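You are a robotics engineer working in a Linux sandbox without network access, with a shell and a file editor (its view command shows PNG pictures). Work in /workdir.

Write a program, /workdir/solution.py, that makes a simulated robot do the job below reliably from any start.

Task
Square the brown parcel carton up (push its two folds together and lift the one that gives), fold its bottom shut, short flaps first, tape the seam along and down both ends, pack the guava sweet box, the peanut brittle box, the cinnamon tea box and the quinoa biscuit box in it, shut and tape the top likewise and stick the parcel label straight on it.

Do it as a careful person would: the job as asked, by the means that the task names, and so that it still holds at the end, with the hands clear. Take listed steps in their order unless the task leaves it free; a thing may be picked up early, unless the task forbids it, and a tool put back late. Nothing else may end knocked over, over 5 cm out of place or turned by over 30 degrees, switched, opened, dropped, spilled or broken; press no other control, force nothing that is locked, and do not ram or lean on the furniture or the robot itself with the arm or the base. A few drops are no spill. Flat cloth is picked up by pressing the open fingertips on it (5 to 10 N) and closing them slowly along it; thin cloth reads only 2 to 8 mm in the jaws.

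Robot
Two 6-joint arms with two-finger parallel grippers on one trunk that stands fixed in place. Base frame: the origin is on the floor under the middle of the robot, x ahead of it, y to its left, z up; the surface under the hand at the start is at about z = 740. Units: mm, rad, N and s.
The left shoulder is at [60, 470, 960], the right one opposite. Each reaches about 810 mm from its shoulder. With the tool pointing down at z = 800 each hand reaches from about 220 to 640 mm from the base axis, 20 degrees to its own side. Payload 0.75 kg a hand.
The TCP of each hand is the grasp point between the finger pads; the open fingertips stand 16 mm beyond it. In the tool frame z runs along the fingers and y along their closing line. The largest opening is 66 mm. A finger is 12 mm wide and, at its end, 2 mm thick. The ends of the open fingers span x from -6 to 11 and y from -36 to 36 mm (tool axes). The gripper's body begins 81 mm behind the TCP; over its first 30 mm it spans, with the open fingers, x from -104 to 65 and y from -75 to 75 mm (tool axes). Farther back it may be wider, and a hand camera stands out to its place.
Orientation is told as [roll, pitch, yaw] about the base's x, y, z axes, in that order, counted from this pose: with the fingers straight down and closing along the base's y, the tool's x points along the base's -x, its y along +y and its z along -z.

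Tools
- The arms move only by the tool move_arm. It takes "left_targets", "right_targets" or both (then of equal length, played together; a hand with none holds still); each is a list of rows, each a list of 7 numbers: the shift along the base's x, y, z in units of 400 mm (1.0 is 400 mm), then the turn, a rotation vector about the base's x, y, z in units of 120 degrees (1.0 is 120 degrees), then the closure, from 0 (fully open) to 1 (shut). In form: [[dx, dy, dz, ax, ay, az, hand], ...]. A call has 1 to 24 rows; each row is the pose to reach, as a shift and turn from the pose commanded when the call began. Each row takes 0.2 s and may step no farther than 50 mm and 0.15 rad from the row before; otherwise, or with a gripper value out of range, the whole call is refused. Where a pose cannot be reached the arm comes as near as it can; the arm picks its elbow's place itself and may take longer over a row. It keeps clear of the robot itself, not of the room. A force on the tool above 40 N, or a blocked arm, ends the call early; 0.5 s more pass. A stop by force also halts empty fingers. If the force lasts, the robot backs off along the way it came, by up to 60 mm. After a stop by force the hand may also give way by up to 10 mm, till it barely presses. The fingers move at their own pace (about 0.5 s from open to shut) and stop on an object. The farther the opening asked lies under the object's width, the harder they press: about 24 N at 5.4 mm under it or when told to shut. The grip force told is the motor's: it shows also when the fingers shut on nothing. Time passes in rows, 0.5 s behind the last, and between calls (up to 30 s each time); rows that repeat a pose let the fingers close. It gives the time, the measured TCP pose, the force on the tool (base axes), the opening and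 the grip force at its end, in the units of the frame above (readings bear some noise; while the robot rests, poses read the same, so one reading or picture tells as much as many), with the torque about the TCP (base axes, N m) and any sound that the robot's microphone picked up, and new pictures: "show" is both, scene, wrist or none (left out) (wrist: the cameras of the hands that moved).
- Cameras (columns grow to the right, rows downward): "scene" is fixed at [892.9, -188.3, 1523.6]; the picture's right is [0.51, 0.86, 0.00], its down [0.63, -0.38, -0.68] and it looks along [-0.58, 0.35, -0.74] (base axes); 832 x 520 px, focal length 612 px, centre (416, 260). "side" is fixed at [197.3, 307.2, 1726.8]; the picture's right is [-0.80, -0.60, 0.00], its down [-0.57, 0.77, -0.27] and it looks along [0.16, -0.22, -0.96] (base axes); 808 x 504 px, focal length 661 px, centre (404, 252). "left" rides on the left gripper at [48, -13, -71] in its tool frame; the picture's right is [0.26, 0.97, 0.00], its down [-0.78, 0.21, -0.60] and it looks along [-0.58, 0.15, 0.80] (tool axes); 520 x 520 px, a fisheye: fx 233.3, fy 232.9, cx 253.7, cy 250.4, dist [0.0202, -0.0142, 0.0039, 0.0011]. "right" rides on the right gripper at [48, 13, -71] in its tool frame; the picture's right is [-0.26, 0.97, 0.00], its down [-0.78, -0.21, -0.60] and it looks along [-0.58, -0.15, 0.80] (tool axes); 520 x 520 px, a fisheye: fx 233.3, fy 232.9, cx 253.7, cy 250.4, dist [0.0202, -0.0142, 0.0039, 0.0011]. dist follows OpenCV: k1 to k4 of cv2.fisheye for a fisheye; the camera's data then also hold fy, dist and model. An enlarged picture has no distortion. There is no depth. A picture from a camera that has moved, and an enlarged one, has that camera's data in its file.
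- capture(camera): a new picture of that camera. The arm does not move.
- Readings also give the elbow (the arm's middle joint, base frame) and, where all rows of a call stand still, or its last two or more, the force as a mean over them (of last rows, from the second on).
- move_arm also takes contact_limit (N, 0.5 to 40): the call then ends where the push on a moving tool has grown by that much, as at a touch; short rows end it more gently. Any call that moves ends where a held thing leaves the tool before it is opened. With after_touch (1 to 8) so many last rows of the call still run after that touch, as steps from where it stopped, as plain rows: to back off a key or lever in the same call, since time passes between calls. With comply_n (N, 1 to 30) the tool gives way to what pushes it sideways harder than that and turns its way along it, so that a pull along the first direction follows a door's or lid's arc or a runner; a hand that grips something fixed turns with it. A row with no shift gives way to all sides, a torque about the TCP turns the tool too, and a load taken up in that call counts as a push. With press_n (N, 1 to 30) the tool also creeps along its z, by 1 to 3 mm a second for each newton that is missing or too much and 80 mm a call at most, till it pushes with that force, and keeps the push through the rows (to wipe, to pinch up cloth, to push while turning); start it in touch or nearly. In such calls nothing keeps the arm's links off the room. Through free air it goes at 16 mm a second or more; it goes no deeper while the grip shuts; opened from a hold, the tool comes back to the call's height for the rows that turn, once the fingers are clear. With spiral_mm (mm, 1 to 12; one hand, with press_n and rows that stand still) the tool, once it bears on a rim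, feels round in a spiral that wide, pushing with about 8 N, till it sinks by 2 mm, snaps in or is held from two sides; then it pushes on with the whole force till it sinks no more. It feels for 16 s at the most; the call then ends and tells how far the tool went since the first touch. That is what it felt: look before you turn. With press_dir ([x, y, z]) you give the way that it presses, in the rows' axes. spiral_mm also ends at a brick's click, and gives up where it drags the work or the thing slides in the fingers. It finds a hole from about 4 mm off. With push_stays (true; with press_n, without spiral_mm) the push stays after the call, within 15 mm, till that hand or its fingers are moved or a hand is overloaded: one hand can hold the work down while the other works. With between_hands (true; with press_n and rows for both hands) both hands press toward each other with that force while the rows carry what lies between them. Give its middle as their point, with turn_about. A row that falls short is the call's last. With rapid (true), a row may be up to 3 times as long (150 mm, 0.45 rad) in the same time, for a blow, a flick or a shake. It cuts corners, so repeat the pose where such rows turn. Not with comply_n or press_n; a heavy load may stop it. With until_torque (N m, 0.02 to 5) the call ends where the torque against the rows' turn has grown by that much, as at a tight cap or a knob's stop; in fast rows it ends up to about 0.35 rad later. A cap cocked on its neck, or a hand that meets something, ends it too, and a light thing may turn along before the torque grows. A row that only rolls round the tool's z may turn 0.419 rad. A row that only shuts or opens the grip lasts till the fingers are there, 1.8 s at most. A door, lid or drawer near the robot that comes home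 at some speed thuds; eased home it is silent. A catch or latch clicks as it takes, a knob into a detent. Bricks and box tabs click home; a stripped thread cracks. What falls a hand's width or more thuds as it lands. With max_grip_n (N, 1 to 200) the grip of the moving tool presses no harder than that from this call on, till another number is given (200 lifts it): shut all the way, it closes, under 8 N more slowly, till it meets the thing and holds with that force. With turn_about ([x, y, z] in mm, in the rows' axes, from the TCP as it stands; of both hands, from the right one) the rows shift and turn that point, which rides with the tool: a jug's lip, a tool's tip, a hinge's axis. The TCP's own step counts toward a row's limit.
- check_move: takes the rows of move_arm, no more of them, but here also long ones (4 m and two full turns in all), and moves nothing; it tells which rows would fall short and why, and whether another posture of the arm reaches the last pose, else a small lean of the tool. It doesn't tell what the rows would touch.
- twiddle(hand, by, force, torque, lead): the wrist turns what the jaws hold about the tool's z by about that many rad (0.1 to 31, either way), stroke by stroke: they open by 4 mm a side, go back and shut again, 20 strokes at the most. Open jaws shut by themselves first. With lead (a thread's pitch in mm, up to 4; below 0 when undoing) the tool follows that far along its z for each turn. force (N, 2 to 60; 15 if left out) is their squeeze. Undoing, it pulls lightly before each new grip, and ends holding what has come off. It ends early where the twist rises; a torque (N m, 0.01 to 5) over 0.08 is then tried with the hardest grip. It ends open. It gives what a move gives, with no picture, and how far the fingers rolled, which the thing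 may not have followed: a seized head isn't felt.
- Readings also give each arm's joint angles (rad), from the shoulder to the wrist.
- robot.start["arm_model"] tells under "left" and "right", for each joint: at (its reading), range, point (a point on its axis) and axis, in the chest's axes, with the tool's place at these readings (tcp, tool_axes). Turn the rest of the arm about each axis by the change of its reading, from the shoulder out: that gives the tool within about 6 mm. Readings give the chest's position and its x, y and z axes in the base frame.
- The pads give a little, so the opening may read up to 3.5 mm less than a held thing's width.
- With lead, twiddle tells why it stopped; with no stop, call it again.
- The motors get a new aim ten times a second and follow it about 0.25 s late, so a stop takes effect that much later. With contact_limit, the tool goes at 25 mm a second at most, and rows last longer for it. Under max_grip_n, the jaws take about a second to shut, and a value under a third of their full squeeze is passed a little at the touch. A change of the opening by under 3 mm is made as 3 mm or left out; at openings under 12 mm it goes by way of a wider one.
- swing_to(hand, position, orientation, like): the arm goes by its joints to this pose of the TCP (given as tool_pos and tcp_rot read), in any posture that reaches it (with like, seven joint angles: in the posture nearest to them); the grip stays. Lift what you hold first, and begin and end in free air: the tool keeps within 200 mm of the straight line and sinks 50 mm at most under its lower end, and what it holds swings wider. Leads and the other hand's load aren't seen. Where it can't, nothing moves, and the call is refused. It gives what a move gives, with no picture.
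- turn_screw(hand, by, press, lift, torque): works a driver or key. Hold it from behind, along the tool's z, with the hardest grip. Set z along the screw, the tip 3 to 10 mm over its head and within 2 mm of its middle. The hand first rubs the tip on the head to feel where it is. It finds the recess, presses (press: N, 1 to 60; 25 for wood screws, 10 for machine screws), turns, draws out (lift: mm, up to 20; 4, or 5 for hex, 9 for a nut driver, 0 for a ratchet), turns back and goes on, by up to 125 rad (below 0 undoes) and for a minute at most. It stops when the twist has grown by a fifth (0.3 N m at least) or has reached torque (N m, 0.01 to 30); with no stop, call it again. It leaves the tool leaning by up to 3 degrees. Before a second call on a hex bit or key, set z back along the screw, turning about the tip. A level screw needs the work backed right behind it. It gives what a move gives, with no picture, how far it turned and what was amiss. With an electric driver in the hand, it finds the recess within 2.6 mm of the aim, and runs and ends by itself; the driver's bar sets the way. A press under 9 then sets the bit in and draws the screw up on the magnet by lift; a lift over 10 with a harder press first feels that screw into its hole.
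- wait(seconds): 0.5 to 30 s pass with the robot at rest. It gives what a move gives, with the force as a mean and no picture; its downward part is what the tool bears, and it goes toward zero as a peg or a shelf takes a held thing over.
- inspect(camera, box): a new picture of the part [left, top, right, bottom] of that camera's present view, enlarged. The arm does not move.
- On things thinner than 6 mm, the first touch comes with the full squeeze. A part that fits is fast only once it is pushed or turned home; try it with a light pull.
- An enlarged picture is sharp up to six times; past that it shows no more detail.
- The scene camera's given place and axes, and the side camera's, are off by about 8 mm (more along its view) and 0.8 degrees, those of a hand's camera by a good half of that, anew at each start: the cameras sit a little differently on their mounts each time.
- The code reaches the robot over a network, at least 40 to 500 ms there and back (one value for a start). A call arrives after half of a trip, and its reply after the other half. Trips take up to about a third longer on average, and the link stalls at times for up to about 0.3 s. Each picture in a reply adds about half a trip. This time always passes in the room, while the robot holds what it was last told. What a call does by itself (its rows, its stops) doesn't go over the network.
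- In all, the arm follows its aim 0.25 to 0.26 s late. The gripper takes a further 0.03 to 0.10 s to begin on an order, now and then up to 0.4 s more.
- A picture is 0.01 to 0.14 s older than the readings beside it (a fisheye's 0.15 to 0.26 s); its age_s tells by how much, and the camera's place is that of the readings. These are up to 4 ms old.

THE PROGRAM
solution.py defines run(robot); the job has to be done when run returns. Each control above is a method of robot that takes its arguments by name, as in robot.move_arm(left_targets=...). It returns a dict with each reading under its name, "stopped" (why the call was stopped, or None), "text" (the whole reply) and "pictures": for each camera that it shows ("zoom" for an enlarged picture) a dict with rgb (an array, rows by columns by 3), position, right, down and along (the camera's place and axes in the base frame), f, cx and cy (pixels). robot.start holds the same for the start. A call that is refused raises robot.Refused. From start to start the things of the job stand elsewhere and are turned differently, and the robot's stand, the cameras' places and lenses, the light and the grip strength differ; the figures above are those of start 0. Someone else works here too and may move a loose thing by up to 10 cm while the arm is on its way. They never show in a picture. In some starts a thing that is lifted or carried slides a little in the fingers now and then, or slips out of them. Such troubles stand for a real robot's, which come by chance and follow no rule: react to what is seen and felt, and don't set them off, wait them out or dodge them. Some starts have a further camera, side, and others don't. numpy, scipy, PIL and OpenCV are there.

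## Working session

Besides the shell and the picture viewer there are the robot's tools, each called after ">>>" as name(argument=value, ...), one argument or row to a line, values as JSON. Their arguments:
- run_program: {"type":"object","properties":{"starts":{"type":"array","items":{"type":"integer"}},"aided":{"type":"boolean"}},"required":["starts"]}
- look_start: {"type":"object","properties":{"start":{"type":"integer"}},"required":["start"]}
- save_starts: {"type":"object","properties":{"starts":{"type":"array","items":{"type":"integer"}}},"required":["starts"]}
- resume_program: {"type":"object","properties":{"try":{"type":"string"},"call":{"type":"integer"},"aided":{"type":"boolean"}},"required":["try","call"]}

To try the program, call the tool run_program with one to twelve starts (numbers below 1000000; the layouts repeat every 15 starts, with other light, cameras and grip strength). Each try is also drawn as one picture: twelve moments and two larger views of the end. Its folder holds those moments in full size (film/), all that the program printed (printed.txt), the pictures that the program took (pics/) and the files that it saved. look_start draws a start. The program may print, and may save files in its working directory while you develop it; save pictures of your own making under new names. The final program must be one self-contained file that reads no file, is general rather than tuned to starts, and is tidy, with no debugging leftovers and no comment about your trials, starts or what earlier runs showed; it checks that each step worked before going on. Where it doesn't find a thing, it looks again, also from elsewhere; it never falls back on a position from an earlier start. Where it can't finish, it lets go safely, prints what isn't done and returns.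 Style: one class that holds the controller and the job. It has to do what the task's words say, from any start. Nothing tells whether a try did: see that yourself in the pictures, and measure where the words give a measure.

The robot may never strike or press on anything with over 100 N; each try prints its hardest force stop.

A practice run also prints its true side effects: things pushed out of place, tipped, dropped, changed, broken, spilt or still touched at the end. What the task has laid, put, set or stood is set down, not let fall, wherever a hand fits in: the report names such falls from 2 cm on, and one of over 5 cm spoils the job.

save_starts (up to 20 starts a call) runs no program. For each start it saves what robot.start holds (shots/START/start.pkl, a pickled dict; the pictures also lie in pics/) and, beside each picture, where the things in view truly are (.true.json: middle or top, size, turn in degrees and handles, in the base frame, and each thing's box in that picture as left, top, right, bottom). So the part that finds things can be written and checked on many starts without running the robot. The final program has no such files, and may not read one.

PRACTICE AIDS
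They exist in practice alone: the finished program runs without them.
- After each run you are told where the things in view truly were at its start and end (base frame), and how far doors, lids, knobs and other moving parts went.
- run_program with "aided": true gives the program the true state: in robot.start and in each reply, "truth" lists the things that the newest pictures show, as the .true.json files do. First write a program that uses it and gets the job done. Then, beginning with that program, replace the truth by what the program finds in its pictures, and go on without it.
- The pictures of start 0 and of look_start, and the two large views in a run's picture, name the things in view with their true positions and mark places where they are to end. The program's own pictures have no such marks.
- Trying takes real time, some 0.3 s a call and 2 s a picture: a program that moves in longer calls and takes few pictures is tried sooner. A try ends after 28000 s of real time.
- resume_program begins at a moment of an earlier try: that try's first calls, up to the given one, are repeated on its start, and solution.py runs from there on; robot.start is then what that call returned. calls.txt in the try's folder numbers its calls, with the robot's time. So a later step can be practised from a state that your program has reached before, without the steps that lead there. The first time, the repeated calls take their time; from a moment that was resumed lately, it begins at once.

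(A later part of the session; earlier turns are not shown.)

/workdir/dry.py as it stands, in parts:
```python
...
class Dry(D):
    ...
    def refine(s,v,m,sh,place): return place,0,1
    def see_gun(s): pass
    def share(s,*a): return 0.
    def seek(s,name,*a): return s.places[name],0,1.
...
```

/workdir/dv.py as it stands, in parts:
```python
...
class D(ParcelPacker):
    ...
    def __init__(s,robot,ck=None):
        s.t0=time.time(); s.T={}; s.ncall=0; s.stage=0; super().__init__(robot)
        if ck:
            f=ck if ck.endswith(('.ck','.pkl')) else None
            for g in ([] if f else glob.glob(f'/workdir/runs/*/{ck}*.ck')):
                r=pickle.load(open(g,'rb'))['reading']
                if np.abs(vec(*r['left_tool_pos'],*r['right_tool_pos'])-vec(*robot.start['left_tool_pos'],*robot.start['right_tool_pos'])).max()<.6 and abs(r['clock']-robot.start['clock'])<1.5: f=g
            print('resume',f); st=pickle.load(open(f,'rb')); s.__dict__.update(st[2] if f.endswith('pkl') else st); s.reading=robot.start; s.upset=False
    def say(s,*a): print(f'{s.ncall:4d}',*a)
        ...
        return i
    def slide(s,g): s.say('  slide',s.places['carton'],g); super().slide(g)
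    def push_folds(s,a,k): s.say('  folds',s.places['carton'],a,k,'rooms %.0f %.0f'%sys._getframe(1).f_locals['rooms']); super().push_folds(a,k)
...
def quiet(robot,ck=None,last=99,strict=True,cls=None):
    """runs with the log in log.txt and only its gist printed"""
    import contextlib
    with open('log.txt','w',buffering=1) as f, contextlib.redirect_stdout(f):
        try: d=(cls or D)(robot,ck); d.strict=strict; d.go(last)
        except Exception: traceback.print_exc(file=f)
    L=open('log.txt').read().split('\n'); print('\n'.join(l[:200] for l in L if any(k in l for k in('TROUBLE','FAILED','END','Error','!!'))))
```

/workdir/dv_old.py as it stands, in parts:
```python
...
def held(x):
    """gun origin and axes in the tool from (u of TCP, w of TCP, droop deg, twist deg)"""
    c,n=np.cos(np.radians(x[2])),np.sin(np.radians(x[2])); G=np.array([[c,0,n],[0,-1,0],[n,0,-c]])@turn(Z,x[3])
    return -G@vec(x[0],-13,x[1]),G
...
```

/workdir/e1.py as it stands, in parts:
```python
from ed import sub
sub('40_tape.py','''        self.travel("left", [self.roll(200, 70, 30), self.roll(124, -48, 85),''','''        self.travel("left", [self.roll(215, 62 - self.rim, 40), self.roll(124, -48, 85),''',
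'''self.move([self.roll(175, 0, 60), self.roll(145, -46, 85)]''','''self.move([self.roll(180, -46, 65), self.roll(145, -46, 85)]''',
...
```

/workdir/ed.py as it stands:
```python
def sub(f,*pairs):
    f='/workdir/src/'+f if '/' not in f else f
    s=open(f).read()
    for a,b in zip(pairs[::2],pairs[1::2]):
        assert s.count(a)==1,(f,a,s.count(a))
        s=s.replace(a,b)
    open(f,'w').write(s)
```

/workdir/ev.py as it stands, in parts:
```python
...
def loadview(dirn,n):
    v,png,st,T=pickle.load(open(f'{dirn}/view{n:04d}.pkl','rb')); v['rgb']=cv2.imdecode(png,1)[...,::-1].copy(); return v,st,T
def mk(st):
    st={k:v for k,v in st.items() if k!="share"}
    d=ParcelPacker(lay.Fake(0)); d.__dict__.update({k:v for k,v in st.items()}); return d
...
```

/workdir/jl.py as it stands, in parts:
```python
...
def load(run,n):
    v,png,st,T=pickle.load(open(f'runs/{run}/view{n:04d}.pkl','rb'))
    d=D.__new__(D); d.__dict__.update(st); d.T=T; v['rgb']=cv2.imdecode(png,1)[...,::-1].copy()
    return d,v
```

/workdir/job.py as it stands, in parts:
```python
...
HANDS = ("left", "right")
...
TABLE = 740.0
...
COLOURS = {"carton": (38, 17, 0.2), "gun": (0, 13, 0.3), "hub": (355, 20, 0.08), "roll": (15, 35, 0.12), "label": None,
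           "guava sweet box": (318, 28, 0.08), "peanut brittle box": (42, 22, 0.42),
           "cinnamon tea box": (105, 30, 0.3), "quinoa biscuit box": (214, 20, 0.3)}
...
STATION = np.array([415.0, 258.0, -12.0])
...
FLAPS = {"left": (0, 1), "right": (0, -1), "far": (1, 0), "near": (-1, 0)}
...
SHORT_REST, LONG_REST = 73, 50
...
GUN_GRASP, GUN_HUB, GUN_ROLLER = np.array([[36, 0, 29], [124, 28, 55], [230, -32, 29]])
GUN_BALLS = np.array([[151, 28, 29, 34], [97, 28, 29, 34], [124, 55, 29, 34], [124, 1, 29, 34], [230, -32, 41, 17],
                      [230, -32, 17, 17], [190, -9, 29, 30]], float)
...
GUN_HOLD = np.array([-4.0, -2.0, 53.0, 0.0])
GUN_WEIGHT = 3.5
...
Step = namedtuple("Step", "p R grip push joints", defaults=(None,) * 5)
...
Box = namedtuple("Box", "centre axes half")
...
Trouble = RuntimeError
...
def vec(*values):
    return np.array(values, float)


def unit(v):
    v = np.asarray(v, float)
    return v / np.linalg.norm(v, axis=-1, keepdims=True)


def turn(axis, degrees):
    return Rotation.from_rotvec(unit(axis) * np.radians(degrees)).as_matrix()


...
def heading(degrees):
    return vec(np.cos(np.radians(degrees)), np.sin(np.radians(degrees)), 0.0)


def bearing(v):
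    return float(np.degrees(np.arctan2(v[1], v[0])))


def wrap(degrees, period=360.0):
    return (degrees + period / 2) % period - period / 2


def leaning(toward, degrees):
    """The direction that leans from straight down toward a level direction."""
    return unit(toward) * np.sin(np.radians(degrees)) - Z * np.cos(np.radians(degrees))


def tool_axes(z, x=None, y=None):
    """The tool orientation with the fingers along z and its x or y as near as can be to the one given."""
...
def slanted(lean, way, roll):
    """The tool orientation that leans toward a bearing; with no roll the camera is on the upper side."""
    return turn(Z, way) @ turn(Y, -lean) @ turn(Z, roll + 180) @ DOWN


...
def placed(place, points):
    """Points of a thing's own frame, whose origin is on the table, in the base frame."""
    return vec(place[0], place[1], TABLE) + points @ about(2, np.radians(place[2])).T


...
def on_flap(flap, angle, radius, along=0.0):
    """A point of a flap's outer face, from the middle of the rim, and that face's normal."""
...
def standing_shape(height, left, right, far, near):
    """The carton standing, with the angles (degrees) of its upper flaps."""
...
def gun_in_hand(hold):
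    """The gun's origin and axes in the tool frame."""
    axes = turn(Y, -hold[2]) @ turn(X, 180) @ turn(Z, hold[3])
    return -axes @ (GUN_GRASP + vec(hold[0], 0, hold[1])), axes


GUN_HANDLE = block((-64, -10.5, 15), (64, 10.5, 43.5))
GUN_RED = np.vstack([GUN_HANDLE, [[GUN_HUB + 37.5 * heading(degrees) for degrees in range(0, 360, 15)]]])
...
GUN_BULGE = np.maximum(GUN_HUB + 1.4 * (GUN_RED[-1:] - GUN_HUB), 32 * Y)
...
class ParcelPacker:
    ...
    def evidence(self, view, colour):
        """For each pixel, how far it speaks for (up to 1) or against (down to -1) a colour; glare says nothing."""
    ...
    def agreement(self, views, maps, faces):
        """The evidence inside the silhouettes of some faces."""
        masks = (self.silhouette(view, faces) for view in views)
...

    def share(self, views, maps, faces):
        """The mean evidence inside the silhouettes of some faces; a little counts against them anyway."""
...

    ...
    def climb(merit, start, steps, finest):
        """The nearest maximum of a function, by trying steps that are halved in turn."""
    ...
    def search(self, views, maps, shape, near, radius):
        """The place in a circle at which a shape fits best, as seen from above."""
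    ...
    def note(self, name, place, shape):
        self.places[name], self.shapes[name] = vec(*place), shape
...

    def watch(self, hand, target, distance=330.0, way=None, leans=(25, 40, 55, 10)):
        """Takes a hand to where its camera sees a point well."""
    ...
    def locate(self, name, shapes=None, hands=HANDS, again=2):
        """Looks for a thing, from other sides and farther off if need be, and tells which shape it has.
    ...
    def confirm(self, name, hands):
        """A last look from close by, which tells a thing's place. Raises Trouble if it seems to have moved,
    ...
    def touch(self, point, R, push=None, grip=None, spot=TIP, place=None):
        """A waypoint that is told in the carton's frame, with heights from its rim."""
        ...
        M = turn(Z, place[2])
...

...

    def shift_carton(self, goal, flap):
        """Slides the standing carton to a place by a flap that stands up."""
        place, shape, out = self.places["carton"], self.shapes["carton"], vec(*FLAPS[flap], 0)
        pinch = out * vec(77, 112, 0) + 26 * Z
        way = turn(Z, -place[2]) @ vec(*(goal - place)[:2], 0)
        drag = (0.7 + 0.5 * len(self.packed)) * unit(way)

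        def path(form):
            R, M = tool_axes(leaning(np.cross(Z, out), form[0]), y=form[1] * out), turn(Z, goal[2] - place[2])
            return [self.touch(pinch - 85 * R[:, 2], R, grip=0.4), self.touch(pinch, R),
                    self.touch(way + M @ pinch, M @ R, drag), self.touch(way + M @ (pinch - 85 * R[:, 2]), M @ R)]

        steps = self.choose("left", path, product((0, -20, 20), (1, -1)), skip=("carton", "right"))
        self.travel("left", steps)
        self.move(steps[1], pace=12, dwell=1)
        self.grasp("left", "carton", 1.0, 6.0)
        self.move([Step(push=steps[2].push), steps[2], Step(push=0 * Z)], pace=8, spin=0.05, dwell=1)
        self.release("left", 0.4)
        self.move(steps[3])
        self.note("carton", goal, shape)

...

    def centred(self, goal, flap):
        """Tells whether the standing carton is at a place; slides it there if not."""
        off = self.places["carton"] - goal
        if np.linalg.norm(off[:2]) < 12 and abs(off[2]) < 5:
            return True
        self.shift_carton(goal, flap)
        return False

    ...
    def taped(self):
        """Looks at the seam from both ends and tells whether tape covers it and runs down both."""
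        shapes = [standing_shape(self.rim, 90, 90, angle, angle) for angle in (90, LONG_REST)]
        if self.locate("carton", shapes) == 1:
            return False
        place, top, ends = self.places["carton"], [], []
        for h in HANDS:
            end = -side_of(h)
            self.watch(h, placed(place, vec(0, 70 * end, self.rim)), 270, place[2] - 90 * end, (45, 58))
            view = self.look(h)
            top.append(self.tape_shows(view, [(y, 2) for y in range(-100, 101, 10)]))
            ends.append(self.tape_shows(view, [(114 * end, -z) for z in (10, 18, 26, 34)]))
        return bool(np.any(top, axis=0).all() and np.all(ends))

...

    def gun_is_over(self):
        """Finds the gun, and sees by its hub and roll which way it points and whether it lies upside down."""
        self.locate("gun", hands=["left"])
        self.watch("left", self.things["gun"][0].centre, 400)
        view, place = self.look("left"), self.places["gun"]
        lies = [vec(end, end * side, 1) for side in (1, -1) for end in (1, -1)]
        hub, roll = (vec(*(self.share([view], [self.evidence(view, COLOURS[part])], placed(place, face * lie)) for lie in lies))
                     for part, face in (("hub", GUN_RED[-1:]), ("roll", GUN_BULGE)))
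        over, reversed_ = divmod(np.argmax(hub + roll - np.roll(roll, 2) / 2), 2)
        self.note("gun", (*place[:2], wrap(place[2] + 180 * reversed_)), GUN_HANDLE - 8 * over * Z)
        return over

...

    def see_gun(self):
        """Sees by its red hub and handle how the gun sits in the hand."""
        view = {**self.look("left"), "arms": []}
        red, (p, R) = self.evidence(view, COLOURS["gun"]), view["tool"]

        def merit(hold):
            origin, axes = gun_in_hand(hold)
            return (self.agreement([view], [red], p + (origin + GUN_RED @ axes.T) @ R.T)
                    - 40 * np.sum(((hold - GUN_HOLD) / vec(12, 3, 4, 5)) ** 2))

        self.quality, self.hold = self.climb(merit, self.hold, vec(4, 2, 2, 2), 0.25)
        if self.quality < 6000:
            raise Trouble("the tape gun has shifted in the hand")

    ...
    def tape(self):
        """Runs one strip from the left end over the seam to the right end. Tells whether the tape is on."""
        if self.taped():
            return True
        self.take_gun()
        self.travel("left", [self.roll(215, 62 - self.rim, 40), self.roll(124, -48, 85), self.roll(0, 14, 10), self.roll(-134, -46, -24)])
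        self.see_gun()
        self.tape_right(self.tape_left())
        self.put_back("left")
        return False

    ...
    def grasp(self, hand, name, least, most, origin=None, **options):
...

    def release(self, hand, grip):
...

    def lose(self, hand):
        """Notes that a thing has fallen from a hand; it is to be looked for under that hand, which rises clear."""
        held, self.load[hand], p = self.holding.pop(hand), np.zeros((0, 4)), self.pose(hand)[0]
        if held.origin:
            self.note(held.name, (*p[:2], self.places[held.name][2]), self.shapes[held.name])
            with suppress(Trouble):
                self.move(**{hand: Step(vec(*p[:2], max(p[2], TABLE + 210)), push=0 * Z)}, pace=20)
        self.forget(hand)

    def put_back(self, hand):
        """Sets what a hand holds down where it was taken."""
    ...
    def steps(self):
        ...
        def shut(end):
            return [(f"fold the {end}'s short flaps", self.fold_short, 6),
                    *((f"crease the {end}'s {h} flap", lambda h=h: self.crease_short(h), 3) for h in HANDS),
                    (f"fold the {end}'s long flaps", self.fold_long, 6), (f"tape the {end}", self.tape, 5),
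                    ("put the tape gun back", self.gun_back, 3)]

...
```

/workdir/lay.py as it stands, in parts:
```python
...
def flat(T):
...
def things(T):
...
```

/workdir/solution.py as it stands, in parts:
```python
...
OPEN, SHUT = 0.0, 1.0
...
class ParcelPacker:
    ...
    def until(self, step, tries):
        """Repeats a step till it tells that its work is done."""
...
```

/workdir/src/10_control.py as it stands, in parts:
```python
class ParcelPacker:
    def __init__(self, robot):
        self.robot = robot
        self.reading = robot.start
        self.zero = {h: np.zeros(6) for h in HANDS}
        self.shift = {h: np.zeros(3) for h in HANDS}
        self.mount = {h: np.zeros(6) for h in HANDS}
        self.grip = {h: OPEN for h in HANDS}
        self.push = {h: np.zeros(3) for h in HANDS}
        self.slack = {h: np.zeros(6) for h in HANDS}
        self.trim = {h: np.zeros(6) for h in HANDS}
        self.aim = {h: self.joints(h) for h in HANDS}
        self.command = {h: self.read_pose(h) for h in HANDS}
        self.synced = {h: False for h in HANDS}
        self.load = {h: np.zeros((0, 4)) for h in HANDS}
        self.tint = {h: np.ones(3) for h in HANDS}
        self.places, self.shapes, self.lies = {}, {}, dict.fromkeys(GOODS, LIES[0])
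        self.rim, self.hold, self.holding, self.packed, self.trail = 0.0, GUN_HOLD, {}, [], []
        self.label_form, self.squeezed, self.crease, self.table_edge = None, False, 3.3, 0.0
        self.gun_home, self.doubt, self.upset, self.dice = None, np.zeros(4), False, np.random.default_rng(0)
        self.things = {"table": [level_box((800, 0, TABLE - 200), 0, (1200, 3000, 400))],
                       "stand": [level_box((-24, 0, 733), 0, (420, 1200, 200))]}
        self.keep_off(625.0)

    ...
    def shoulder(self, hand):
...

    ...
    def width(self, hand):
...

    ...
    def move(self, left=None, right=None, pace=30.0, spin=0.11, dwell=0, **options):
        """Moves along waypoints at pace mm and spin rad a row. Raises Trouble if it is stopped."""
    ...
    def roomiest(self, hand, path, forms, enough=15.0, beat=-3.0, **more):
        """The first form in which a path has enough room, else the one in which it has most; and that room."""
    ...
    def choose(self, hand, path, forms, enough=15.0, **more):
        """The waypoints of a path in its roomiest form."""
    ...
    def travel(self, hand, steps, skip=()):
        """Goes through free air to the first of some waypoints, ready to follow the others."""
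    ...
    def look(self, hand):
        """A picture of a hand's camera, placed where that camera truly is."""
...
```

```bash
cd /workdir && grep -h -A1 -E "== (7|19) " runs/085_*/log.txt | grep carton | awk '{gsub(/[\[\]]/," "); printf "(%d,%d,%d) ",$5-415,$6-258,$7+12}'; echo; python3 - <<'E'
from ed import sub
s=open('/workdir/src/40_tape.py').read()
a=s.index('    def gun_is_over(self):'); b=s.index('    def see_gun(self):')
new='''    def spot_gun(self):
        """Finds the fallen gun's handle by looks from many sides, and tells whether it lies flat on the table."""
        def handle(pose):
            return (GUN_HANDLE - 29 * Z) @ (turn(Y, pose[4]) @ turn(X, pose[5])).T + pose[3] * Z

        def fitted(start):
            return self.climb(lambda pose: self.agreement(views, maps, placed(pose, handle(pose))), start,
                              vec(8, 8, 6, 8, 8, 16), 0.25)[1]

        def sharpness(pose):
            return self.sharpness(views, maps, placed(pose, handle(pose)))

        def glance(*how):
            self.watch("left", *how)
            views.append(self.look("left"))
            maps.append(self.evidence(views[-1], COLOURS["gun"]))

        views, maps = [], []
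        for x, y in ((330, 620), (330, 450), (330, 280), (510, 280), (510, 450), (510, 620)):
            glance(vec(x, y, TABLE), 420, 0, (5, 20))
        pose = max((fitted(vec(*self.search(views, maps, GUN_HANDLE + up * Z, (450, 450), 380), 29 + up, 0, 0))
                    for up in range(0, 200, 33)), key=sharpness)
        if sharpness(pose) < 0.3:
            raise Trouble("the tape gun cannot be found")
        middle = placed(pose, pose[3] * Z)
        for swing in (-50, 0, 50):
            glance(middle, 330, bearing(middle - self.shoulder("left")) + swing)
        pose = max((fitted(vec(*pose[:5], roll)) for roll in (0, 60, 120)), key=sharpness)
        self.note("gun", pose[:3], handle(pose))
        self.gun_tilt = pose[4], wrap(pose[5], 90)
        return pose[3] < 36 and abs(pose[4]) < 9 and abs(wrap(pose[5], 180)) < 25

    def gun_lie(self):
        """Finds the gun and tells how it lies: "propped", or flat and "over" or "right".
        Its hub and roll show which way it points and which side is up."""
        astray, self.astray = self.astray, True
        if astray and not self.spot_gun():
            return "propped"
        self.locate("gun", [GUN_HANDLE], ["left"])
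        self.watch("left", self.things["gun"][0].centre, 400)
        view, place = self.look("left"), self.places["gun"]
        lies = [vec(end, end * side, 1) for side in (1, -1) for end in (1, -1)]
        hub, roll = (vec(*(self.share([view], [self.evidence(view, COLOURS[part])], placed(place, face * lie)) for lie in lies))
                     for part, face in (("hub", GUN_RED[-1:]), ("roll", GUN_BULGE)))
        over, reversed_ = divmod(np.argmax(hub + roll - np.roll(roll, 2) / 2), 2)
        self.note("gun", (*place[:2], wrap(place[2] + 180 * reversed_)), GUN_HANDLE - 6 * over * Z)
        self.astray, self.gun_tilt = False, (0, 0)
        return "over" if over else "right"

    def fetch_gun(self, lie):
        """Lifts the gun by its handle till it hangs, and lays it down at its own place, turned if it lay over.
        Taken by the handle's broad sides, it is laid down tilted, so that it falls flat."""
        place, home = self.places["gun"], self.gun_home[0] if self.gun_home else self.places["gun"]
        (pitch, roll), back = self.gun_tilt, 0 if lie == "propped" else 38
        axes = turn(Z, place[2]) @ turn(Y, pitch)
        pinch = placed(place, self.shapes["gun"].mean((0, 1))) - back * axes[:, 0]
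        ends = [Box(pinch + 150 * end * axes[:, 0], axes, vec(55, 50, 50)) for end in (1, -1) if not back]
        self.things["gun's head"] = [box for box in ends if box.centre[2] > TABLE + 10] or self.things["table"]

        def lifting(form):
            tilt, lean, spin, inward = form
            R = turn(axes[:, 0], roll + tilt) @ slanted(lean, place[2], spin)
            top = vec(*pinch[:2], max(pinch[2] + 200, TABLE + 350)) + inward * unit((self.shoulder("left") - pinch) * (X + Y))
            return [Step(pinch + 70 * (Z if back else -R[:, 2]), R, 0.2), Step(pinch, R), Step(top, R),
                    Step(top, slanted(0, place[2], spin))]

        def laying(last, tilt=0.0):
            way = ((20, 340, 0), (40, 330, 42), (40, 270, 42), (-10, 200, 42), (-38, 90, last + 10), (-38, 29 + abs(tilt) / 3, last))
            return [Step(placed(home, vec(x, 0, z)), turn(heading(home[2]), tilt * (z < 100))
                         @ slanted(lean, home[2], (form[2] + 180 * (lie == "over")) % 360)) for x, z, lean in way]

        forms = product((0, 20, -20, 40, -40), (35, 20, 0, -15, -30, -45) if back else (0, 20, -20, 40, -40), (180, 0), (0, 80))
        form = self.roomiest("left", lifting, forms, 10.0, skip=("gun",))[1]
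        del self.things["gun's head"]
        if form is None:
            raise Trouble("the left hand has no room at the tape gun")
        steps, free = lifting(form), dict(enough=25.0, skip=("gun", "table"))
        landing = self.choose("left", laying, (32, 15, 0), **free)
        self.astray = True
        self.travel("left", steps)
        self.confirm("gun", ["left"])
        self.move(steps[1], pace=12, dwell=2, contact_limit=20)
        self.grasp("left", "gun", 16, 38, landing)
        if self.width("left") > 26:
            landing = self.choose("left", lambda how: laying(*how), product((32, 15, 0), (45, -45)), **free)
        self.places["gun"], self.load["left"] = home, np.array([[0, 0, z, 75] for z in (130, 220)])
        self.holding["left"] = self.holding["left"]._replace(down=Z, origin=landing)
        del self.things["gun"]
        self.move(steps[2:], pace=15, spin=0.08)
        self.put_back("left")

    def gun_taking(self):
        """The waypoints with which the gun can be taken. If it lies so that there are none, it is laid anew."""
        def path(form):
            place = self.places["gun"]
            lift = 50 + 194 * np.sin(np.radians(GUN_HOLD[2] - min(form[1], 42)))
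            return [Step(placed(place, GUN_GRASP + up * Z), slanted(form[1], place[2] + form[0], 0)) for up in (lift, 0)]

        lie, forms = self.gun_lie(), [*product((0, 4, -4, 8, -8), (42, 34, 50, 26)), *product((0, 8, -8), (14, 0, -14))]
        form = lie == "right" and self.roomiest("left", path, forms, 10.0, skip=("gun",))[1]
        return path(form) if form else self.fetch_gun(lie)

    def take_gun(self, above, grasp):
        """Takes the gun by its handle; it droops till the handle's end rests on the gripper."""
        self.astray = True
        self.travel("left", [above._replace(grip=0.2), grasp])
        self.confirm("gun", ["left"])
        self.move(grasp, pace=12, dwell=2, contact_limit=20)
        self.gun_home = self.gun_home or (self.places["gun"], (above, grasp))
        self.grasp("left", "gun", 16, 27, self.gun_home[1])
        self.places["gun"], self.astray = self.gun_home[0], False
        self.hold, self.holding["left"] = GUN_HOLD, self.holding["left"]._replace(down=unit((-0.15, 0, 1)))
        origin, axes = gun_in_hand(self.hold)
        self.load["left"] = np.c_[origin + GUN_BALLS[:, :3] @ axes.T, GUN_BALLS[:, 3]]
        del self.things["gun"]
        self.move(above._replace(push=GUN_WEIGHT * Z), pace=12)

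    def gun_back(self):
        """Tells whether the gun lies where it was first taken from; brings it nearer to that if not."""
        steps = self.gun_taking()
        if steps:
            off = self.places["gun"] - self.gun_home[0]
            if np.linalg.norm([*off[:2], 2 * wrap(off[2])]) < 35:
                return True
            self.take_gun(*steps)
            self.put_back("left")
        return False

'''
open('/workdir/src/40_tape.py','w').write(s[:a]+new+s[b:])
sub('40_tape.py','''        shapes = [standing_shape(self.rim, 90, 90, angle, angle) for angle in (90, LONG_REST)]
        if self.locate("carton", shapes) == 1:
            return False
''','','''        if self.taped():
            return True
        self.take_gun()
''','''        gaping = self.locate("carton", [standing_shape(self.rim, 90, 90, angle, angle) for angle in (90, LONG_REST)])
        if not gaping and self.taped():
            return True
        steps = self.gun_taking()
        if not steps or gaping and not self.centred(STATION, "near", LONG_REST):
            return False
        self.take_gun(*steps)
''')
sub('30_carton.py','''    def shift_carton(self, goal, flap):
        """Slides the standing carton to a place by a flap that stands up."""
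        place, shape, out = self.places["carton"], self.shapes["carton"], vec(*FLAPS[flap], 0)
        pinch = out * vec(77, 112, 0) + 26 * Z
        way = turn(Z, -place[2]) @ vec(*(goal - place)[:2], 0)
        drag = (0.7 + 0.5 * len(self.packed)) * unit(way)

        def path(form):
            R, M = tool_axes(leaning(np.cross(Z, out), form[0]), y=form[1] * out), turn(Z, goal[2] - place[2])
            return [self.touch(pinch - 85 * R[:, 2], R, grip=0.4), self.touch(pinch, R),
                    self.touch(way + M @ pinch, M @ R, drag), self.touch(way + M @ (pinch - 85 * R[:, 2]), M @ R)]

        steps = self.choose("left", path, product((0, -20, 20), (1, -1)), skip=("carton", "right"))
        self.travel("left", steps)
        self.move(steps[1], pace=12, dwell=1)
        self.grasp("left", "carton", 1.0, 6.0)
        self.move([Step(push=steps[2].push), steps[2], Step(push=0 * Z)], pace=8, spin=0.05, dwell=1)
        self.release("left", 0.4)
        self.move(steps[3])
''','''    def shift_carton(self, goal, flap, angle):
        """Slides the standing carton to a place by a flap: from above if that stands up, else by its right corner."""
        place, shape, out = self.places["carton"], self.shapes["carton"], vec(*FLAPS[flap], 0)
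        hand, (point, normal) = HANDS[angle > 0], on_flap(flap, angle, *((56, -80) if angle else (28, 0)))
        pinch, way = point - 2 * normal, turn(Z, -place[2]) @ vec(*(goal - place)[:2], 0)
        drag, M = (0.7 + 0.5 * len(self.packed)) * unit(way), turn(Z, goal[2] - place[2])

        def path(form):
            R = turn(np.cross(out, Z), angle) @ tool_axes(leaning(np.cross(out, Z), form[0]), y=form[1] * out)
            return [self.touch(pinch - 85 * R[:, 2], R, grip=0.4), self.touch(pinch, R),
                    self.touch(way + M @ pinch, M @ R, drag), self.touch(way + M @ (pinch - 85 * R[:, 2]), M @ R)]

        forms = product((78, 70, 86) if angle else (0, 20, -20), (1, -1))
        steps = self.choose(hand, path, forms, skip=("carton", *HANDS))
        self.travel(hand, steps)
        self.move(**{hand: steps[1]}, pace=12, dwell=1)
        self.grasp(hand, "carton", 1.0, 9.0)
        self.move(**{hand: [Step(push=steps[2].push), steps[2], Step(push=0 * Z)]}, pace=8, spin=0.05, dwell=1)
        self.release(hand, 0.4)
        self.move(**{hand: steps[3]})
''','''    def centred(self, goal, flap):
''','''    def centred(self, goal, flap, angle=0):
''','''        if np.linalg.norm(off[:2]) < 12 and abs(off[2]) < 5:
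            return True
        self.shift_carton(goal, flap)
''','''        if np.linalg.norm(off[:2]) < (20 if angle else 12) and abs(off[2]) < (6 if angle else 5):
            return True
        self.shift_carton(goal, flap, angle)
''')
sub('60_run.py','''        if held.origin:
            self.note(held.name, (*p[:2]''','''        self.astray |= held.name == "gun"
        if held.origin:
            self.note(held.name, (*p[:2]''','self.tape, 5),','self.tape, 10),','self.gun_back, 3)]','self.gun_back, 6)]')
sub('10_control.py','''        self.gun_home, self.doubt, self.upset, self.dice = None, np.zeros(4), False, np.random.default_rng(0)
''','''        self.gun_home, self.gun_tilt, self.astray = None, (0, 0), False
        self.doubt, self.upset, self.dice = np.zeros(4), False, np.random.default_rng(0)
''')
E
python3 build.py; python3 - <<'E'
import sys; sys.path.insert(0,'/workdir')
from job import *
np.set_printoptions(precision=2,suppress=True)
out=vec(-1,0,0); print(turn(np.cross(out,Z),50)@tool_axes(leaning(np.cross(out,Z),78),y=out)); print(turn(Y,50)@slanted(78,90,0))
for f in FLAPS: p,n=on_flap(f,0,28,0); print(f,p-2*n)
E
```

```text
(10,5,0) (-5,-2,-1) (8,4,2) (-1,1,-1) (3,7,5) (-4,2,0) (0,7,1) (-6,2,-3) (4,1,0) (-2,1,-2) (6,9,4) (-2,2,0) (1,-2,-1) (-1,3,-1) (8,10,3) (2,5,1) (4,1,1) (-1,6,1) (1,-2,-1) (-5,5,0) (7,0,0) (-4,4,-2) (-1,0,0) (-6,2,-2) 
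[[-0.75 -0.64 -0.16]
 [-0.21  0.    0.98]
 [-0.63  0.77 -0.13]]
[[ 0.75  0.64 -0.16]
 [ 0.21 -0.    0.98]
 [ 0.63 -0.77 -0.13]]
left [  0.  112.   24.5]
right [   0.  -112.    24.5]
far [77.  0. 28.]
near [-77.   0.  28.]
```

```bash
cd /workdir && python3 - <<'E'
from ed import sub
sub('40_tape.py','''        (pitch, roll), back = self.gun_tilt, 0 if lie == "propped" else 38
        axes = turn(Z, place[2]) @ turn(Y, pitch)
        pinch = placed(place, self.shapes["gun"].mean((0, 1))) - back * axes[:, 0]
        ends = [Box(pinch + 150 * end * axes[:, 0], axes, vec(55, 50, 50)) for end in (1, -1) if not back]
        self.things["gun's head"] = [box for box in ends if box.centre[2] > TABLE + 10] or self.things["table"]
''','''        (pitch, roll), flat = self.gun_tilt, lie != "propped"
        axes = turn(Z, place[2]) @ turn(Y, pitch)
        pinch = placed(place, self.shapes["gun"].mean((0, 1))) - 38 * flat * axes[:, 0]
        if not flat:
            heads = (pinch + 150 * end * axes[:, 0] for end in (1, -1))
            self.things["gun"] = [Box(head, axes, vec(55, 50, 50)) for head in heads if head[2] > TABLE + 10]
''','''Step(pinch + 70 * (Z if back else -R[:, 2]), R, 0.2)''','''Step(pinch + 70 * (Z if flat else -R[:, 2]), R, 0.2)''',
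'''(35, 20, 0, -15, -30, -45) if back else''','''(35, 20, 0, -15, -30, -45) if flat else''',
'''        form = self.roomiest("left", lifting, forms, 10.0, skip=("gun",))[1]
        del self.things["gun's head"]
''','''        form = self.roomiest("left", lifting, forms, 10.0, skip=["gun"] * flat)[1]
''')
sub('/workdir/dv.py',"s.__dict__.update(st[2] if f.endswith('pkl') else st); ","s.__dict__.update(st[2] if f.endswith('pkl') else st); s.__dict__.pop('share',0); ",
"    def slide(s,g):","""    def gun_truth(s):
        g=s.T.get('red tape gun'); return g and (g['handles'][0],g['centre'],g['yaw'],g.get('tilt'))
    def spot_gun(s):
        r=super().spot_gun(); s.say('  spot',r,placed(s.places['gun'],s.shapes['gun'].mean((0,1))),s.places['gun'][2],vec(*s.gun_tilt),'true',s.gun_truth()); return r
    def gun_lie(s):
        r=super().gun_lie(); s.say('  lie',r,s.places['gun'],s.gun_truth()); return r
    def shift_carton(s,*a): s.say('  shift',s.places['carton'],*a); super().shift_carton(*a)
    def slide(s,g):""")
sub('/workdir/dry.py',"    def see_gun(s): pass","    def see_gun(s): pass\n    def spot_gun(s): return True")
E
python3 build.py; cat > sol_gundrop.py <<'E'
import sys; sys.path.insert(0,'/workdir')
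from dv import *
class E(D):
    drop=None
    def grasp(s,h,name,*a,**k):
        try: super().grasp(h,name,*a,**k)
        finally: s.say('  grasp',name,s.width(h),s.pose(h)[0],s.pose(h)[1][:,2]*10)
    def trial(s):
        if s.drop is None: return True
        s.locate('carton')
        steps=s.gun_taking()
        if not steps: return False
        s.take_gun(*steps); d,s.drop=s.drop,None; s.travel('left',[d(),s.roll(124,-48,85)][:1])
        s.move(Step(grip=.2),dwell=4); s.move(Step(grip=SHUT),dwell=4); raise Trouble('not dropped')
    def back(s):
        s.locate('carton'); return s.gun_back()
    def go(s,last):
        for d in DROPS:
            s.say('== drop',d); s.drop=lambda: s.roll(d[0],d[1]-s.rim,d[2]); s.until(s.trial,3); s.until(s.back,6)
DROPS=[(215,62,40),(170,110,80),(60,210,20),(230,160,30),(140,200,60),(200,90,10)]
def run(robot):
    quiet(robot,'/workdir/runs/077_start37/s08_329.ck',strict=False,cls=E)
E
cp sol_gundrop.py solution.py
```

```text
(no output)
```

>>> resume_program(
  try="077_start37",
  call=329,
  aided=true,
)

```text
start 37: the program ran to its end; ended at 766 s after 3 calls; force stops 0; side effects: none; picture: runs/087_start37/film.png
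truly, at the start (base frame, mm): brown parcel carton middle [376.0, 266.0, 742.0], turned -52.0 degrees; guava sweet box middle [370.0, -262.0, 768.0], turned 72.0 degrees; brown parcel carton inside top [340.0, 238.0, 818.0], turned -52.0 degrees; peanut brittle box middle [404.0, -156.0, 766.0], turned 72.0 degrees; cinnamon tea box middle [288.0, -236.0, 769.0], turned 72.0 degrees; quinoa biscuit box middle [322.0, -130.0, 767.0], turned 72.0 degrees; parcel label middle [526.0, -71.0, 815.0], turned -81.0 degrees; brown parcel carton left wall middle [354.0, 293.0, 748.0], turned to 2.0 degrees (shut 90.0, open 0.0); brown parcel carton left bottom flap middle [287.0, 241.0, 748.0], turned to 0.0 degrees (shut 90.0, open 0.0); brown parcel carton front bottom flap middle [306.0, 211.0, 742.0], turned to 0.0 degrees (shut 90.0, open 0.0); brown parcel carton left top flap middle [420.0, 346.0, 748.0], turned to 0.0 degrees (shut 90.0, open 0.0); brown parcel carton front top flap middle [445.0, 321.0, 742.0], turned to 0.0 degrees (shut 90.0, open 0.0); brown parcel carton back wall middle [468.0, 148.0, 751.0], turned to 178.0 degrees (shut 90.0, open 0.0); brown parcel carton back bottom flap middle [399.0, 93.0, 751.0], turned to 0.0 degrees (shut 90.0, open 0.0); brown parcel carton back top flap middle [538.0, 203.0, 751.0], turned to 0.0 degrees (shut 90.0, open 0.0); goods board middle [346.0, -196.0, 744.0], turned 72.0 degrees
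truly, at the end (base frame, mm): brown parcel carton middle [344.0, 280.0, 866.0], turned -101.0 degrees; guava sweet box middle [370.0, -262.0, 768.0], turned 72.0 degrees; brown parcel carton inside top [419.0, 265.0, 911.0], turned -101.0 degrees; peanut brittle box middle [404.0, -156.0, 766.0], turned 72.0 degrees; cinnamon tea box middle [288.0, -236.0, 769.0], turned 72.0 degrees; quinoa biscuit box middle [322.0, -130.0, 767.0], turned 72.0 degrees; parcel label middle [526.0, -71.0, 815.0], turned -81.0 degrees; brown parcel carton right bottom flap middle [405.0, 191.0, 913.0], turned to 90.0 degrees (shut 90.0, open 0.0); brown parcel carton front bottom flap middle [381.0, 272.0, 917.0], turned to 90.3 degrees (shut 90.0, open 0.0); brown parcel carton right wall middle [397.0, 153.0, 866.0], turned to 88.6 degrees (shut 90.0, open 0.0); brown parcel carton left bottom flap middle [432.0, 336.0, 913.0], turned to 90.0 degrees (shut 90.0, open 0.0); brown parcel carton back bottom flap middle [456.0, 254.0, 917.0], turned to 90.2 degrees (shut 90.0, open 0.0); brown parcel carton left wall middle [441.0, 373.0, 866.0], turned to 88.6 degrees (shut 90.0, open 0.0); brown parcel carton right top flap middle [397.0, 153.0, 782.0], turned to 0.0 degrees (shut 90.0, open 0.0); brown parcel carton back wall middle [494.0, 247.0, 866.0], turned to 91.4 degrees (shut 90.0, open 0.0); brown parcel carton front top flap middle [344.0, 280.0, 778.0], turned to -0.2 degrees (shut 90.0, open 0.0)
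truly, parts that move: brown parcel carton left wall turns from 90 (shut) to 0 (open) degrees: 2 at the start, 2 to 135 on the way, 88.6 at the end; brown parcel carton left bottom flap turns from 90 (shut) to 0 (open) degrees: 0 at the start, 0 to 141.5 on the way, 90 at the end; brown parcel carton front bottom flap turns from 90 (shut) to 0 (open) degrees: 0 at the start, -0.8 to 90.3 on the way, 90.3 at the end; brown parcel carton left top flap turns from 90 (shut) to 0 (open) degrees: 0 at the start, 0 to 0 on the way, 0 at the end; brown parcel carton front top flap turns from 90 (shut) to 0 (open) degrees: 0 at the start, -0.6 to 3.1 on the way, -0.2 at the end; brown parcel carton back wall turns from 90 (shut) to 0 (open) degrees: 178 at the start, 45 to 178 on the way, 91.4 at the end; brown parcel carton back bottom flap turns from 90 (shut) to 0 (open) degrees: 0 at the start, -5.6 to 90.3 on the way, 90.2 at the end; brown parcel carton back top flap turns from 90 (shut) to 0 (open) degrees: 0 at the start, 0 to 2.7 on the way, 1.5 at the end
AttributeError: Can't get local object 'E.go.<locals>.<lambda>'
```

```bash
cd /workdir && python3 - <<'E'
from ed import sub
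sub('/workdir/sol_gundrop.py',"s.drop=lambda: s.roll(d[0],d[1]-s.rim,d[2]);","s.drop=d;","[d(),s.roll(124,-48,85)][:1]","[s.roll(d[0],d[1]-s.rim,d[2])]")
E
cp sol_gundrop.py solution.py
```

```text
(no output)
```

>>> resume_program(
  try="077_start37",
  call=329,
  aided=true,
)

```text
start 37: the program ran to its end; ended at 1639 s after 458 calls; force stops 0; side effects: none; picture: runs/088_start37/film.png
truly, at the start (base frame, mm): brown parcel carton middle [376.0, 266.0, 742.0], turned -52.0 degrees; guava sweet box middle [370.0, -262.0, 768.0], turned 72.0 degrees; brown parcel carton inside top [340.0, 238.0, 818.0], turned -52.0 degrees; peanut brittle box middle [404.0, -156.0, 766.0], turned 72.0 degrees; cinnamon tea box middle [288.0, -236.0, 769.0], turned 72.0 degrees; quinoa biscuit box middle [322.0, -130.0, 767.0], turned 72.0 degrees; parcel label middle [526.0, -71.0, 815.0], turned -81.0 degrees; brown parcel carton left wall middle [354.0, 293.0, 748.0], turned to 2.0 degrees (shut 90.0, open 0.0); brown parcel carton left bottom flap middle [287.0, 241.0, 748.0], turned to 0.0 degrees (shut 90.0, open 0.0); brown parcel carton front bottom flap middle [306.0, 211.0, 742.0], turned to 0.0 degrees (shut 90.0, open 0.0); brown parcel carton left top flap middle [420.0, 346.0, 748.0], turned to 0.0 degrees (shut 90.0, open 0.0); brown parcel carton front top flap middle [445.0, 321.0, 742.0], turned to 0.0 degrees (shut 90.0, open 0.0); brown parcel carton back wall middle [468.0, 148.0, 751.0], turned to 178.0 degrees (shut 90.0, open 0.0); brown parcel carton back bottom flap middle [399.0, 93.0, 751.0], turned to 0.0 degrees (shut 90.0, open 0.0); brown parcel carton back top flap middle [538.0, 203.0, 751.0], turned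 to 0.0 degrees (shut 90.0, open 0.0); goods board middle [346.0, -196.0, 744.0], turned 72.0 degrees
truly, at the end (base frame, mm): brown parcel carton middle [315.0, 218.0, 866.0], turned -108.0 degrees; guava sweet box middle [370.0, -262.0, 768.0], turned 72.0 degrees; brown parcel carton inside top [388.0, 195.0, 911.0], turned -108.0 degrees; peanut brittle box middle [404.0, -156.0, 766.0], turned 72.0 degrees; cinnamon tea box middle [288.0, -236.0, 769.0], turned 72.0 degrees; quinoa biscuit box middle [322.0, -130.0, 767.0], turned 72.0 degrees; parcel label middle [526.0, -71.0, 815.0], turned -81.0 degrees; brown parcel carton right bottom flap middle [365.0, 123.0, 910.0], turned to 94.4 degrees (shut 90.0, open 0.0); brown parcel carton right wall middle [353.0, 87.0, 866.0], turned to 88.6 degrees (shut 90.0, open 0.0); brown parcel carton front bottom flap middle [351.0, 206.0, 917.0], turned to 90.5 degrees (shut 90.0, open 0.0); brown parcel carton back bottom flap middle [424.0, 179.0, 917.0], turned to 90.6 degrees (shut 90.0, open 0.0); brown parcel carton back wall middle [460.0, 168.0, 866.0], turned to 91.4 degrees (shut 90.0, open 0.0); brown parcel carton left bottom flap middle [410.0, 263.0, 911.0], turned to 93.2 degrees (shut 90.0, open 0.0); brown parcel carton right top flap middle [353.0, 87.0, 782.0], turned to 0.1 degrees (shut 90.0, open 0.0); brown parcel carton left wall middle [422.0, 299.0, 866.0], turned to 88.6 degrees (shut 90.0, open 0.0); brown parcel carton front top flap middle [315.0, 218.0, 778.0], turned to 0.8 degrees (shut 90.0, open 0.0)
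truly, parts that move: brown parcel carton left wall turns from 90 (shut) to 0 (open) degrees: 2 at the start, 2 to 88.6 on the way, 88.6 at the end; brown parcel carton left bottom flap turns from 90 (shut) to 0 (open) degrees: 0 at the start, 0 to 93.2 on the way, 93.2 at the end; brown parcel carton front bottom flap turns from 90 (shut) to 0 (open) degrees: 0 at the start, 0 to 90.5 on the way, 90.5 at the end; brown parcel carton left top flap turns from 90 (shut) to 0 (open) degrees: 0 at the start, -0.1 to 0 on the way, -0.1 at the end; brown parcel carton front top flap turns from 90 (shut) to 0 (open) degrees: 0 at the start, -0.2 to 1.1 on the way, 0.8 at the end; brown parcel carton back wall turns from 90 (shut) to 0 (open) degrees: 178 at the start, 91.4 to 178 on the way, 91.4 at the end; brown parcel carton back bottom flap turns from 90 (shut) to 0 (open) degrees: 0 at the start, 0 to 90.6 on the way, 90.6 at the end; brown parcel carton back top flap turns from 90 (shut) to 0 (open) degrees: 0 at the start, 0 to 0.1 on the way, 0.1 at the end
 347 TROUBLE not dropped [('trial', 14)]
 402 TROUBLE not dropped [('trial', 14)]
 433 !! stopped in row 7 (left hand): the held thing left the tool; the commanded pose is now the measured one
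 434 TROUBLE the gun has slipped from the left hand [('trial', 13), ('take_gun', 1510), ('move', 493)]
 473 TROUBLE the gun has slipped from the left hand [('trial', 14), ('move', 493), ('play_all', 499)]
 495 TROUBLE the left hand has no room at the tape gun [('back', 16), ('gun_back', 1514), ('gun_taking', 1495)]
 517 TROUBLE the left hand has no room at the tape gun [('back', 16), ('gun_back', 1514), ('gun_taking', 1495)]
 539 TROUBLE the left hand has no room at the tape gun [('back', 16), ('gun_back', 1514), ('gun_taking', 1495)]
 576 !! stopped in row 11 (left hand): the force on the tool changed by as much as was asked; the commanded pose now lies on the row's line, as far along as the tool got
 625 TROUBLE the gun has slipped from the left hand [('trial', 14), ('move', 493), ('play_all', 499)]
 651 TROUBLE the left hand has no room at the tape gun [('back', 16), ('gun_back', 1514), ('gun_taking', 1495)]
 673 TROUBLE the left hand has no room at the tape gun [('back', 16), ('gun_back', 1514), ('gun_taking', 1495)]
 698 TROUBLE the gun seems to have moved [('back', 16), ('gun_back', 1514), ('gun_taking', 1495)]
 721 TROUBLE the left hand has no room at the tape gun [('back', 16), ('gun_back', 1514), ('gun_taking', 1495)]
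 743 TROUBLE the left hand has no room at the tape gun [('back', 16), ('gun_back', 1514), ('gun_taking', 1495)]
 765 TROUBLE the left hand has no room at the tape gun [('back', 16), ('gun_back', 1514), ('gun_taking', 1495)]
 787 TROUBLE the left hand has no room at the tape gun [('back', 16), ('gun_back', 1514), ('gun_taking', 1495)]
RuntimeError: the left hand has no room at the tape gun
```

```bash
cd /workdir; grep -v TROUBLE runs/088_start37/log.txt | cut -c1-175 | sed 's/ wall .*//' | head -90
```

```text
resume /workdir/runs/077_start37/s08_329.ck
 329 == drop (215, 62, 40)
 333   loca carton 0 [420.5 264.  -11.5] moved [ 0.  -1.5  0.1] err [ 1.5  0.8 -0.3] q71
 335   loca gun 0 [364.2 564.8  -0.5] moved [14.  2. -1.] err [-4.   1.2  0.5] q88 
 337   lie right [364.2 564.8  -0.5] None
 340   conf gun 0 [365.8 563.8  -1.2] moved [ 1.5 -1.  -0.8] err [-2.5  0.2 -0.2] q88 
 342   grasp gun 21.8 [401.7 565.6 769.6] [ 6.7 -0.1 -7.4]
 360   loca carton 0 [420.5 263.5 -12. ] moved [ 0.  -0.5 -0.5] err [ 1.5  0.3 -0.8] q71
 362   loca gun 0 [394.5 561.8  -0.8] moved [44.2 -1.  -1.2] err [-4.7 -0.8  0.2] q86 
 364   lie right [394.5 561.8  -0.8] None
 367   conf gun 0 [396.5 560.8  -0.5] moved [ 2.  -1.   0.2] err [-2.7 -1.8  0.5] q90 
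 369   grasp gun 21.8 [431.8 562.8 769. ] [ 6.7 -0.1 -7.4]
 380   loca carton 0 [420.2 263.2 -11.9] moved [-0.2 -0.2  0.1] err [ 1.3  0.1 -0.7] q71
 382   loca gun 0 [349.  566.    0.5] moved [-1.2  3.2  0. ] err [-3.5  0.   0.5] q90 
 384   lie right [349.  566.    0.5] None
 384 == drop (170, 110, 80)
 388   loca carton 0 [419.8 263.  -12.1] moved [-0.5 -0.2 -0.2] err [ 0.8 -0.2 -0.9] q71
 390   loca gun 0 [350. 566.   1.] moved [1.  0.  0.5] err [-2.5  0.   1. ] q89 
 392   lie right [350. 566.   1.] None
 395   conf gun 0 [350.2 565.2   0.1] moved [ 0.2 -0.8 -0.9] err [-2.2 -0.8  0.1] q90 
 397   grasp gun 21.8 [386.2 567.8 768.2] [ 6.7  0.2 -7.4]
 415   loca carton 0 [419.8 263.8 -11.9] moved [0.  0.8 0.2] err [ 0.8  0.6 -0.7] q72
 417   loca gun 0 [380.2 556.5   0.2] moved [30.  -6.2 -0.2] err [-4.2 -0.5  0.2] q84 
 419   lie right [380.2 556.5   0.2] None
 419 == drop (60, 210, 20)
 423   loca carton 0 [419.2 263.8 -11. ] moved [-0.5  0.   0.9] err [0.3 0.6 0.2] q71
 425   loca gun 0 [381.8 556.5  -0.5] moved [ 1.5  0.  -0.8] err [-2.8 -0.5 -0.5] q87 
 427   lie right [381.8 556.5  -0.5] None
 430   conf gun 0 [382.2 557.    0.2] moved [0.5 0.5 0.8] err [-2.2  0.   0.2] q91 
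 432   grasp gun 21.8 [418.1 558.9 768.6] [ 6.7  0.  -7.4]
 433 !! stopped in row 7 (left hand): the held thing left the tool; the commanded pose is now the measured one
 440   loca carton 0 [420.2 263.2 -12. ] moved [ 1.  -0.5 -1. ] err [ 1.3  0.1 -0.8] q71
 458   spot True [366.  540.5 768.7] 1.3125 [-0.2 -2. ] true None
 460   loca gun 0 [364.  541.5   1.9] moved [-2.   1.   0.6] err [-2.8  1.   0.9] q88 
 462   lie right [364.  541.5   1.9] None
 465   conf gun 0 [365.  540.2   1.8] moved [ 1.  -1.2 -0.2] err [-1.8 -0.2  0.8] q90 
 467   grasp gun 21.8 [401.4 543.2 768.9] [ 6.7  0.2 -7.4]
 477   loca carton 0 [407.8 257.2 -10. ] moved [-12.5  -6.    2. ] err [1.  0.3 0.1] q71
 495   spot False [198.9 288.8 756.1] -63.5625 [73. 40.] true None
 495   lie propped [199.  289.  -63.6] None
 499   loca carton 0 [408.2 257.  -10. ] moved [ 0.5 -0.2  0. ] err [1.5 0.  0.1] q70
 517   spot False [196.9 279.  727. ] -59.25 [ 76.  -25.5] true None
 517   lie propped [197.  279.2 -59.2] None
 521   loca carton 0 [408.8 257.8 -10.2] moved [ 0.5  0.8 -0.2] err [ 2.   0.8 -0.1] q71
 539   spot False [200.9 292.  753.1] -69.75 [69.5 36. ] true None
 539   lie propped [201.  292.2 -69.8] None
 543   loca carton 0 [408.5 257.8 -10.1] moved [-0.2  0.   0.1] err [1.8 0.8 0. ] q71
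 561   spot True [318.  504.5 757. ] 51.0 [-5.  0.] true None
 563   loca gun 0 [309.8 508.5  48. ] moved [-8.2  4.  -3. ] err [-30.3  22.9  -1. ] q79 
 565   lie over [309.8 508.5  48. ] None
 567   conf gun 0 [309.8 508.5  48.2] moved [0.  0.  0.2] err [-27.3  20.9  -0.8] q78 
 569   grasp gun 21.8 [283.9 479.9 761.8] [ 2.3  2.5 -9.4]
 576 !! stopped in row 11 (left hand): the force on the tool changed by as much as was asked; the commanded pose now lies on the row's line, as far along as the tool got
 584   loca carton 0 [408.2 256.5 -10. ] moved [-0.2 -1.2  0.1] err [ 1.5 -0.5  0.1] q71
 602   spot True [356.5 565.5 769. ] 1.3125 [ 0. -1.] true None
 604   loca gun 0 [354.5 565.5   1. ] moved [-2.   0.  -0.3] err [-3.3  0.   0. ] q92 
 606   lie right [354.5 565.5   1. ] None
 606 == drop (230, 160, 30)
 610   loca carton 0 [408.  256.5  -9.9] moved [-0.2  0.   0.1] err [ 1.3 -0.5  0.3] q70
 612   loca gun 0 [352.5 564.5   1.2] moved [-2.  -1.   0.2] err [-5.3 -1.   0.2] q81 
 614   lie right [352.5 564.5   1.2] None
 617   conf gun 0 [355.  564.5   1. ] moved [ 2.5  0.  -0.2] err [-2.8 -1.   0. ] q90 
 619   grasp gun 21.8 [389.6 565.6 769.4] [ 6.7  0.2 -7.4]
 629   loca carton 0 [389.  193.8 -17.4] moved [-19.  -62.8  -7.5] err [1.5 0.7 0.5] q75
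 633   loca carton 0 [389.  193.2 -18.1] moved [ 0.  -0.5 -0.8] err [ 1.5  0.2 -0.2] q72
 651   spot False [195.9 139.3 741.6] -73.5 [65. 44.] true None
 651   lie propped [196.  139.5 -73.5] None
 655   loca carton 0 [389.  192.8 -18.1] moved [ 0.  -0.5  0. ] err [ 1.5 -0.3 -0.2] q72
 673   spot False [196.8 284.2 719. ] -52.875 [82. -4.] true None
 673   lie propped [197.  284.  -52.9] None
 677   loca carton 0 [389.  193.2 -17.8] moved [0.  0.5 0.4] err [1.5 0.2 0.1] q72
 695   spot False [218.9 200.6 885.6] -73.5 [52. 40.] true None
 695   lie propped [219.  200.8 -73.5] None
 698   conf gun None [219.  200.8 -73.5] moved [0. 0. 0.] err  q45 
 703   loca carton 0 [389.  193.2 -17.8] moved [0. 0. 0.] err [1.5 0.2 0.1] q73
 721   spot False [198.6 287.5 740.3] -77.8125 [71.2 39. ] true None
 721   lie propped [198.8 287.8 -77.8] None
 725   loca carton 0 [389.  193.2 -18. ] moved [ 0.   0.  -0.2] err [ 1.5  0.2 -0.1] q72
 743   spot False [200.9 293.8 755.8] -70.6875 [68.5 32. ] true None
 743   lie propped [201.  294.  -70.7] None
 747   loca carton 0 [389.  193.  -17.8] moved [ 0.  -0.2  0.2] err [ 1.5 -0.   0.1] q72
 765   spot False [199.  281.5 761.3] -141.375 [-76.2  44. ] true None
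 765   lie propped [ 199.   281.2 -141.4] None
 769   loca carton 0 [388.8 192.8 -18. ] moved [-0.2 -0.2 -0.2] err [ 1.2 -0.3 -0.1] q72
 787   spot False [199.9 292.  759.8] -72.0 [67. 32.] true None
 787   lie propped [200.  292.2 -72. ] None
Traceback (most recent call last):
  File "/workdir/dv.py", line 138, in quiet
    try: d=(cls or D)(robot,ck); d.strict=strict; d.go(last)
                                                  ~~~~^^^^^^
```

```bash
cd /workdir && cat > t67.py <<'E'
from ev import *
dn=sys.argv[1]; rows=[]
for a in sys.argv[2:]:
    n0=int(a); ns=sorted(int(f[-8:-4]) for f in glob.glob(dn+'/view*.pkl') if int(f[-8:-4])>=n0)[:6]; ims=[];ev=[]
    for n in ns:
        v,st,T=loadview(dn,n); d=mk(st); m=d.evidence(v,COLOURS['gun']); g=T.get('red tape gun')
        if g: print(n,g['handles'][0],g['centre'],g['yaw'],g.get('tilt'))
        ims.append(cv2.resize(v['rgb'][:330,:,::-1],None,fx=.6,fy=.6,interpolation=cv2.INTER_AREA)); ev.append(cv2.resize(cv2.cvtColor((127+127*m[:330]).astype(np.uint8),cv2.COLOR_GRAY2BGR),None,fx=.6,fy=.6,interpolation=cv2.INTER_AREA))
    rows+=[np.hstack(ims),np.hstack(ev)]
cv2.imwrite('v/m.png',np.vstack(rows))
E
python3 t67.py runs/088_start37 478 634
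```

```text
489 [360.0, 482.0, 761.0] [427.0, 549.0, 767.0] 55.0 176
643 [605.0, 299.0, 772.0] [542.0, 368.0, 789.0] 132.0 90
```

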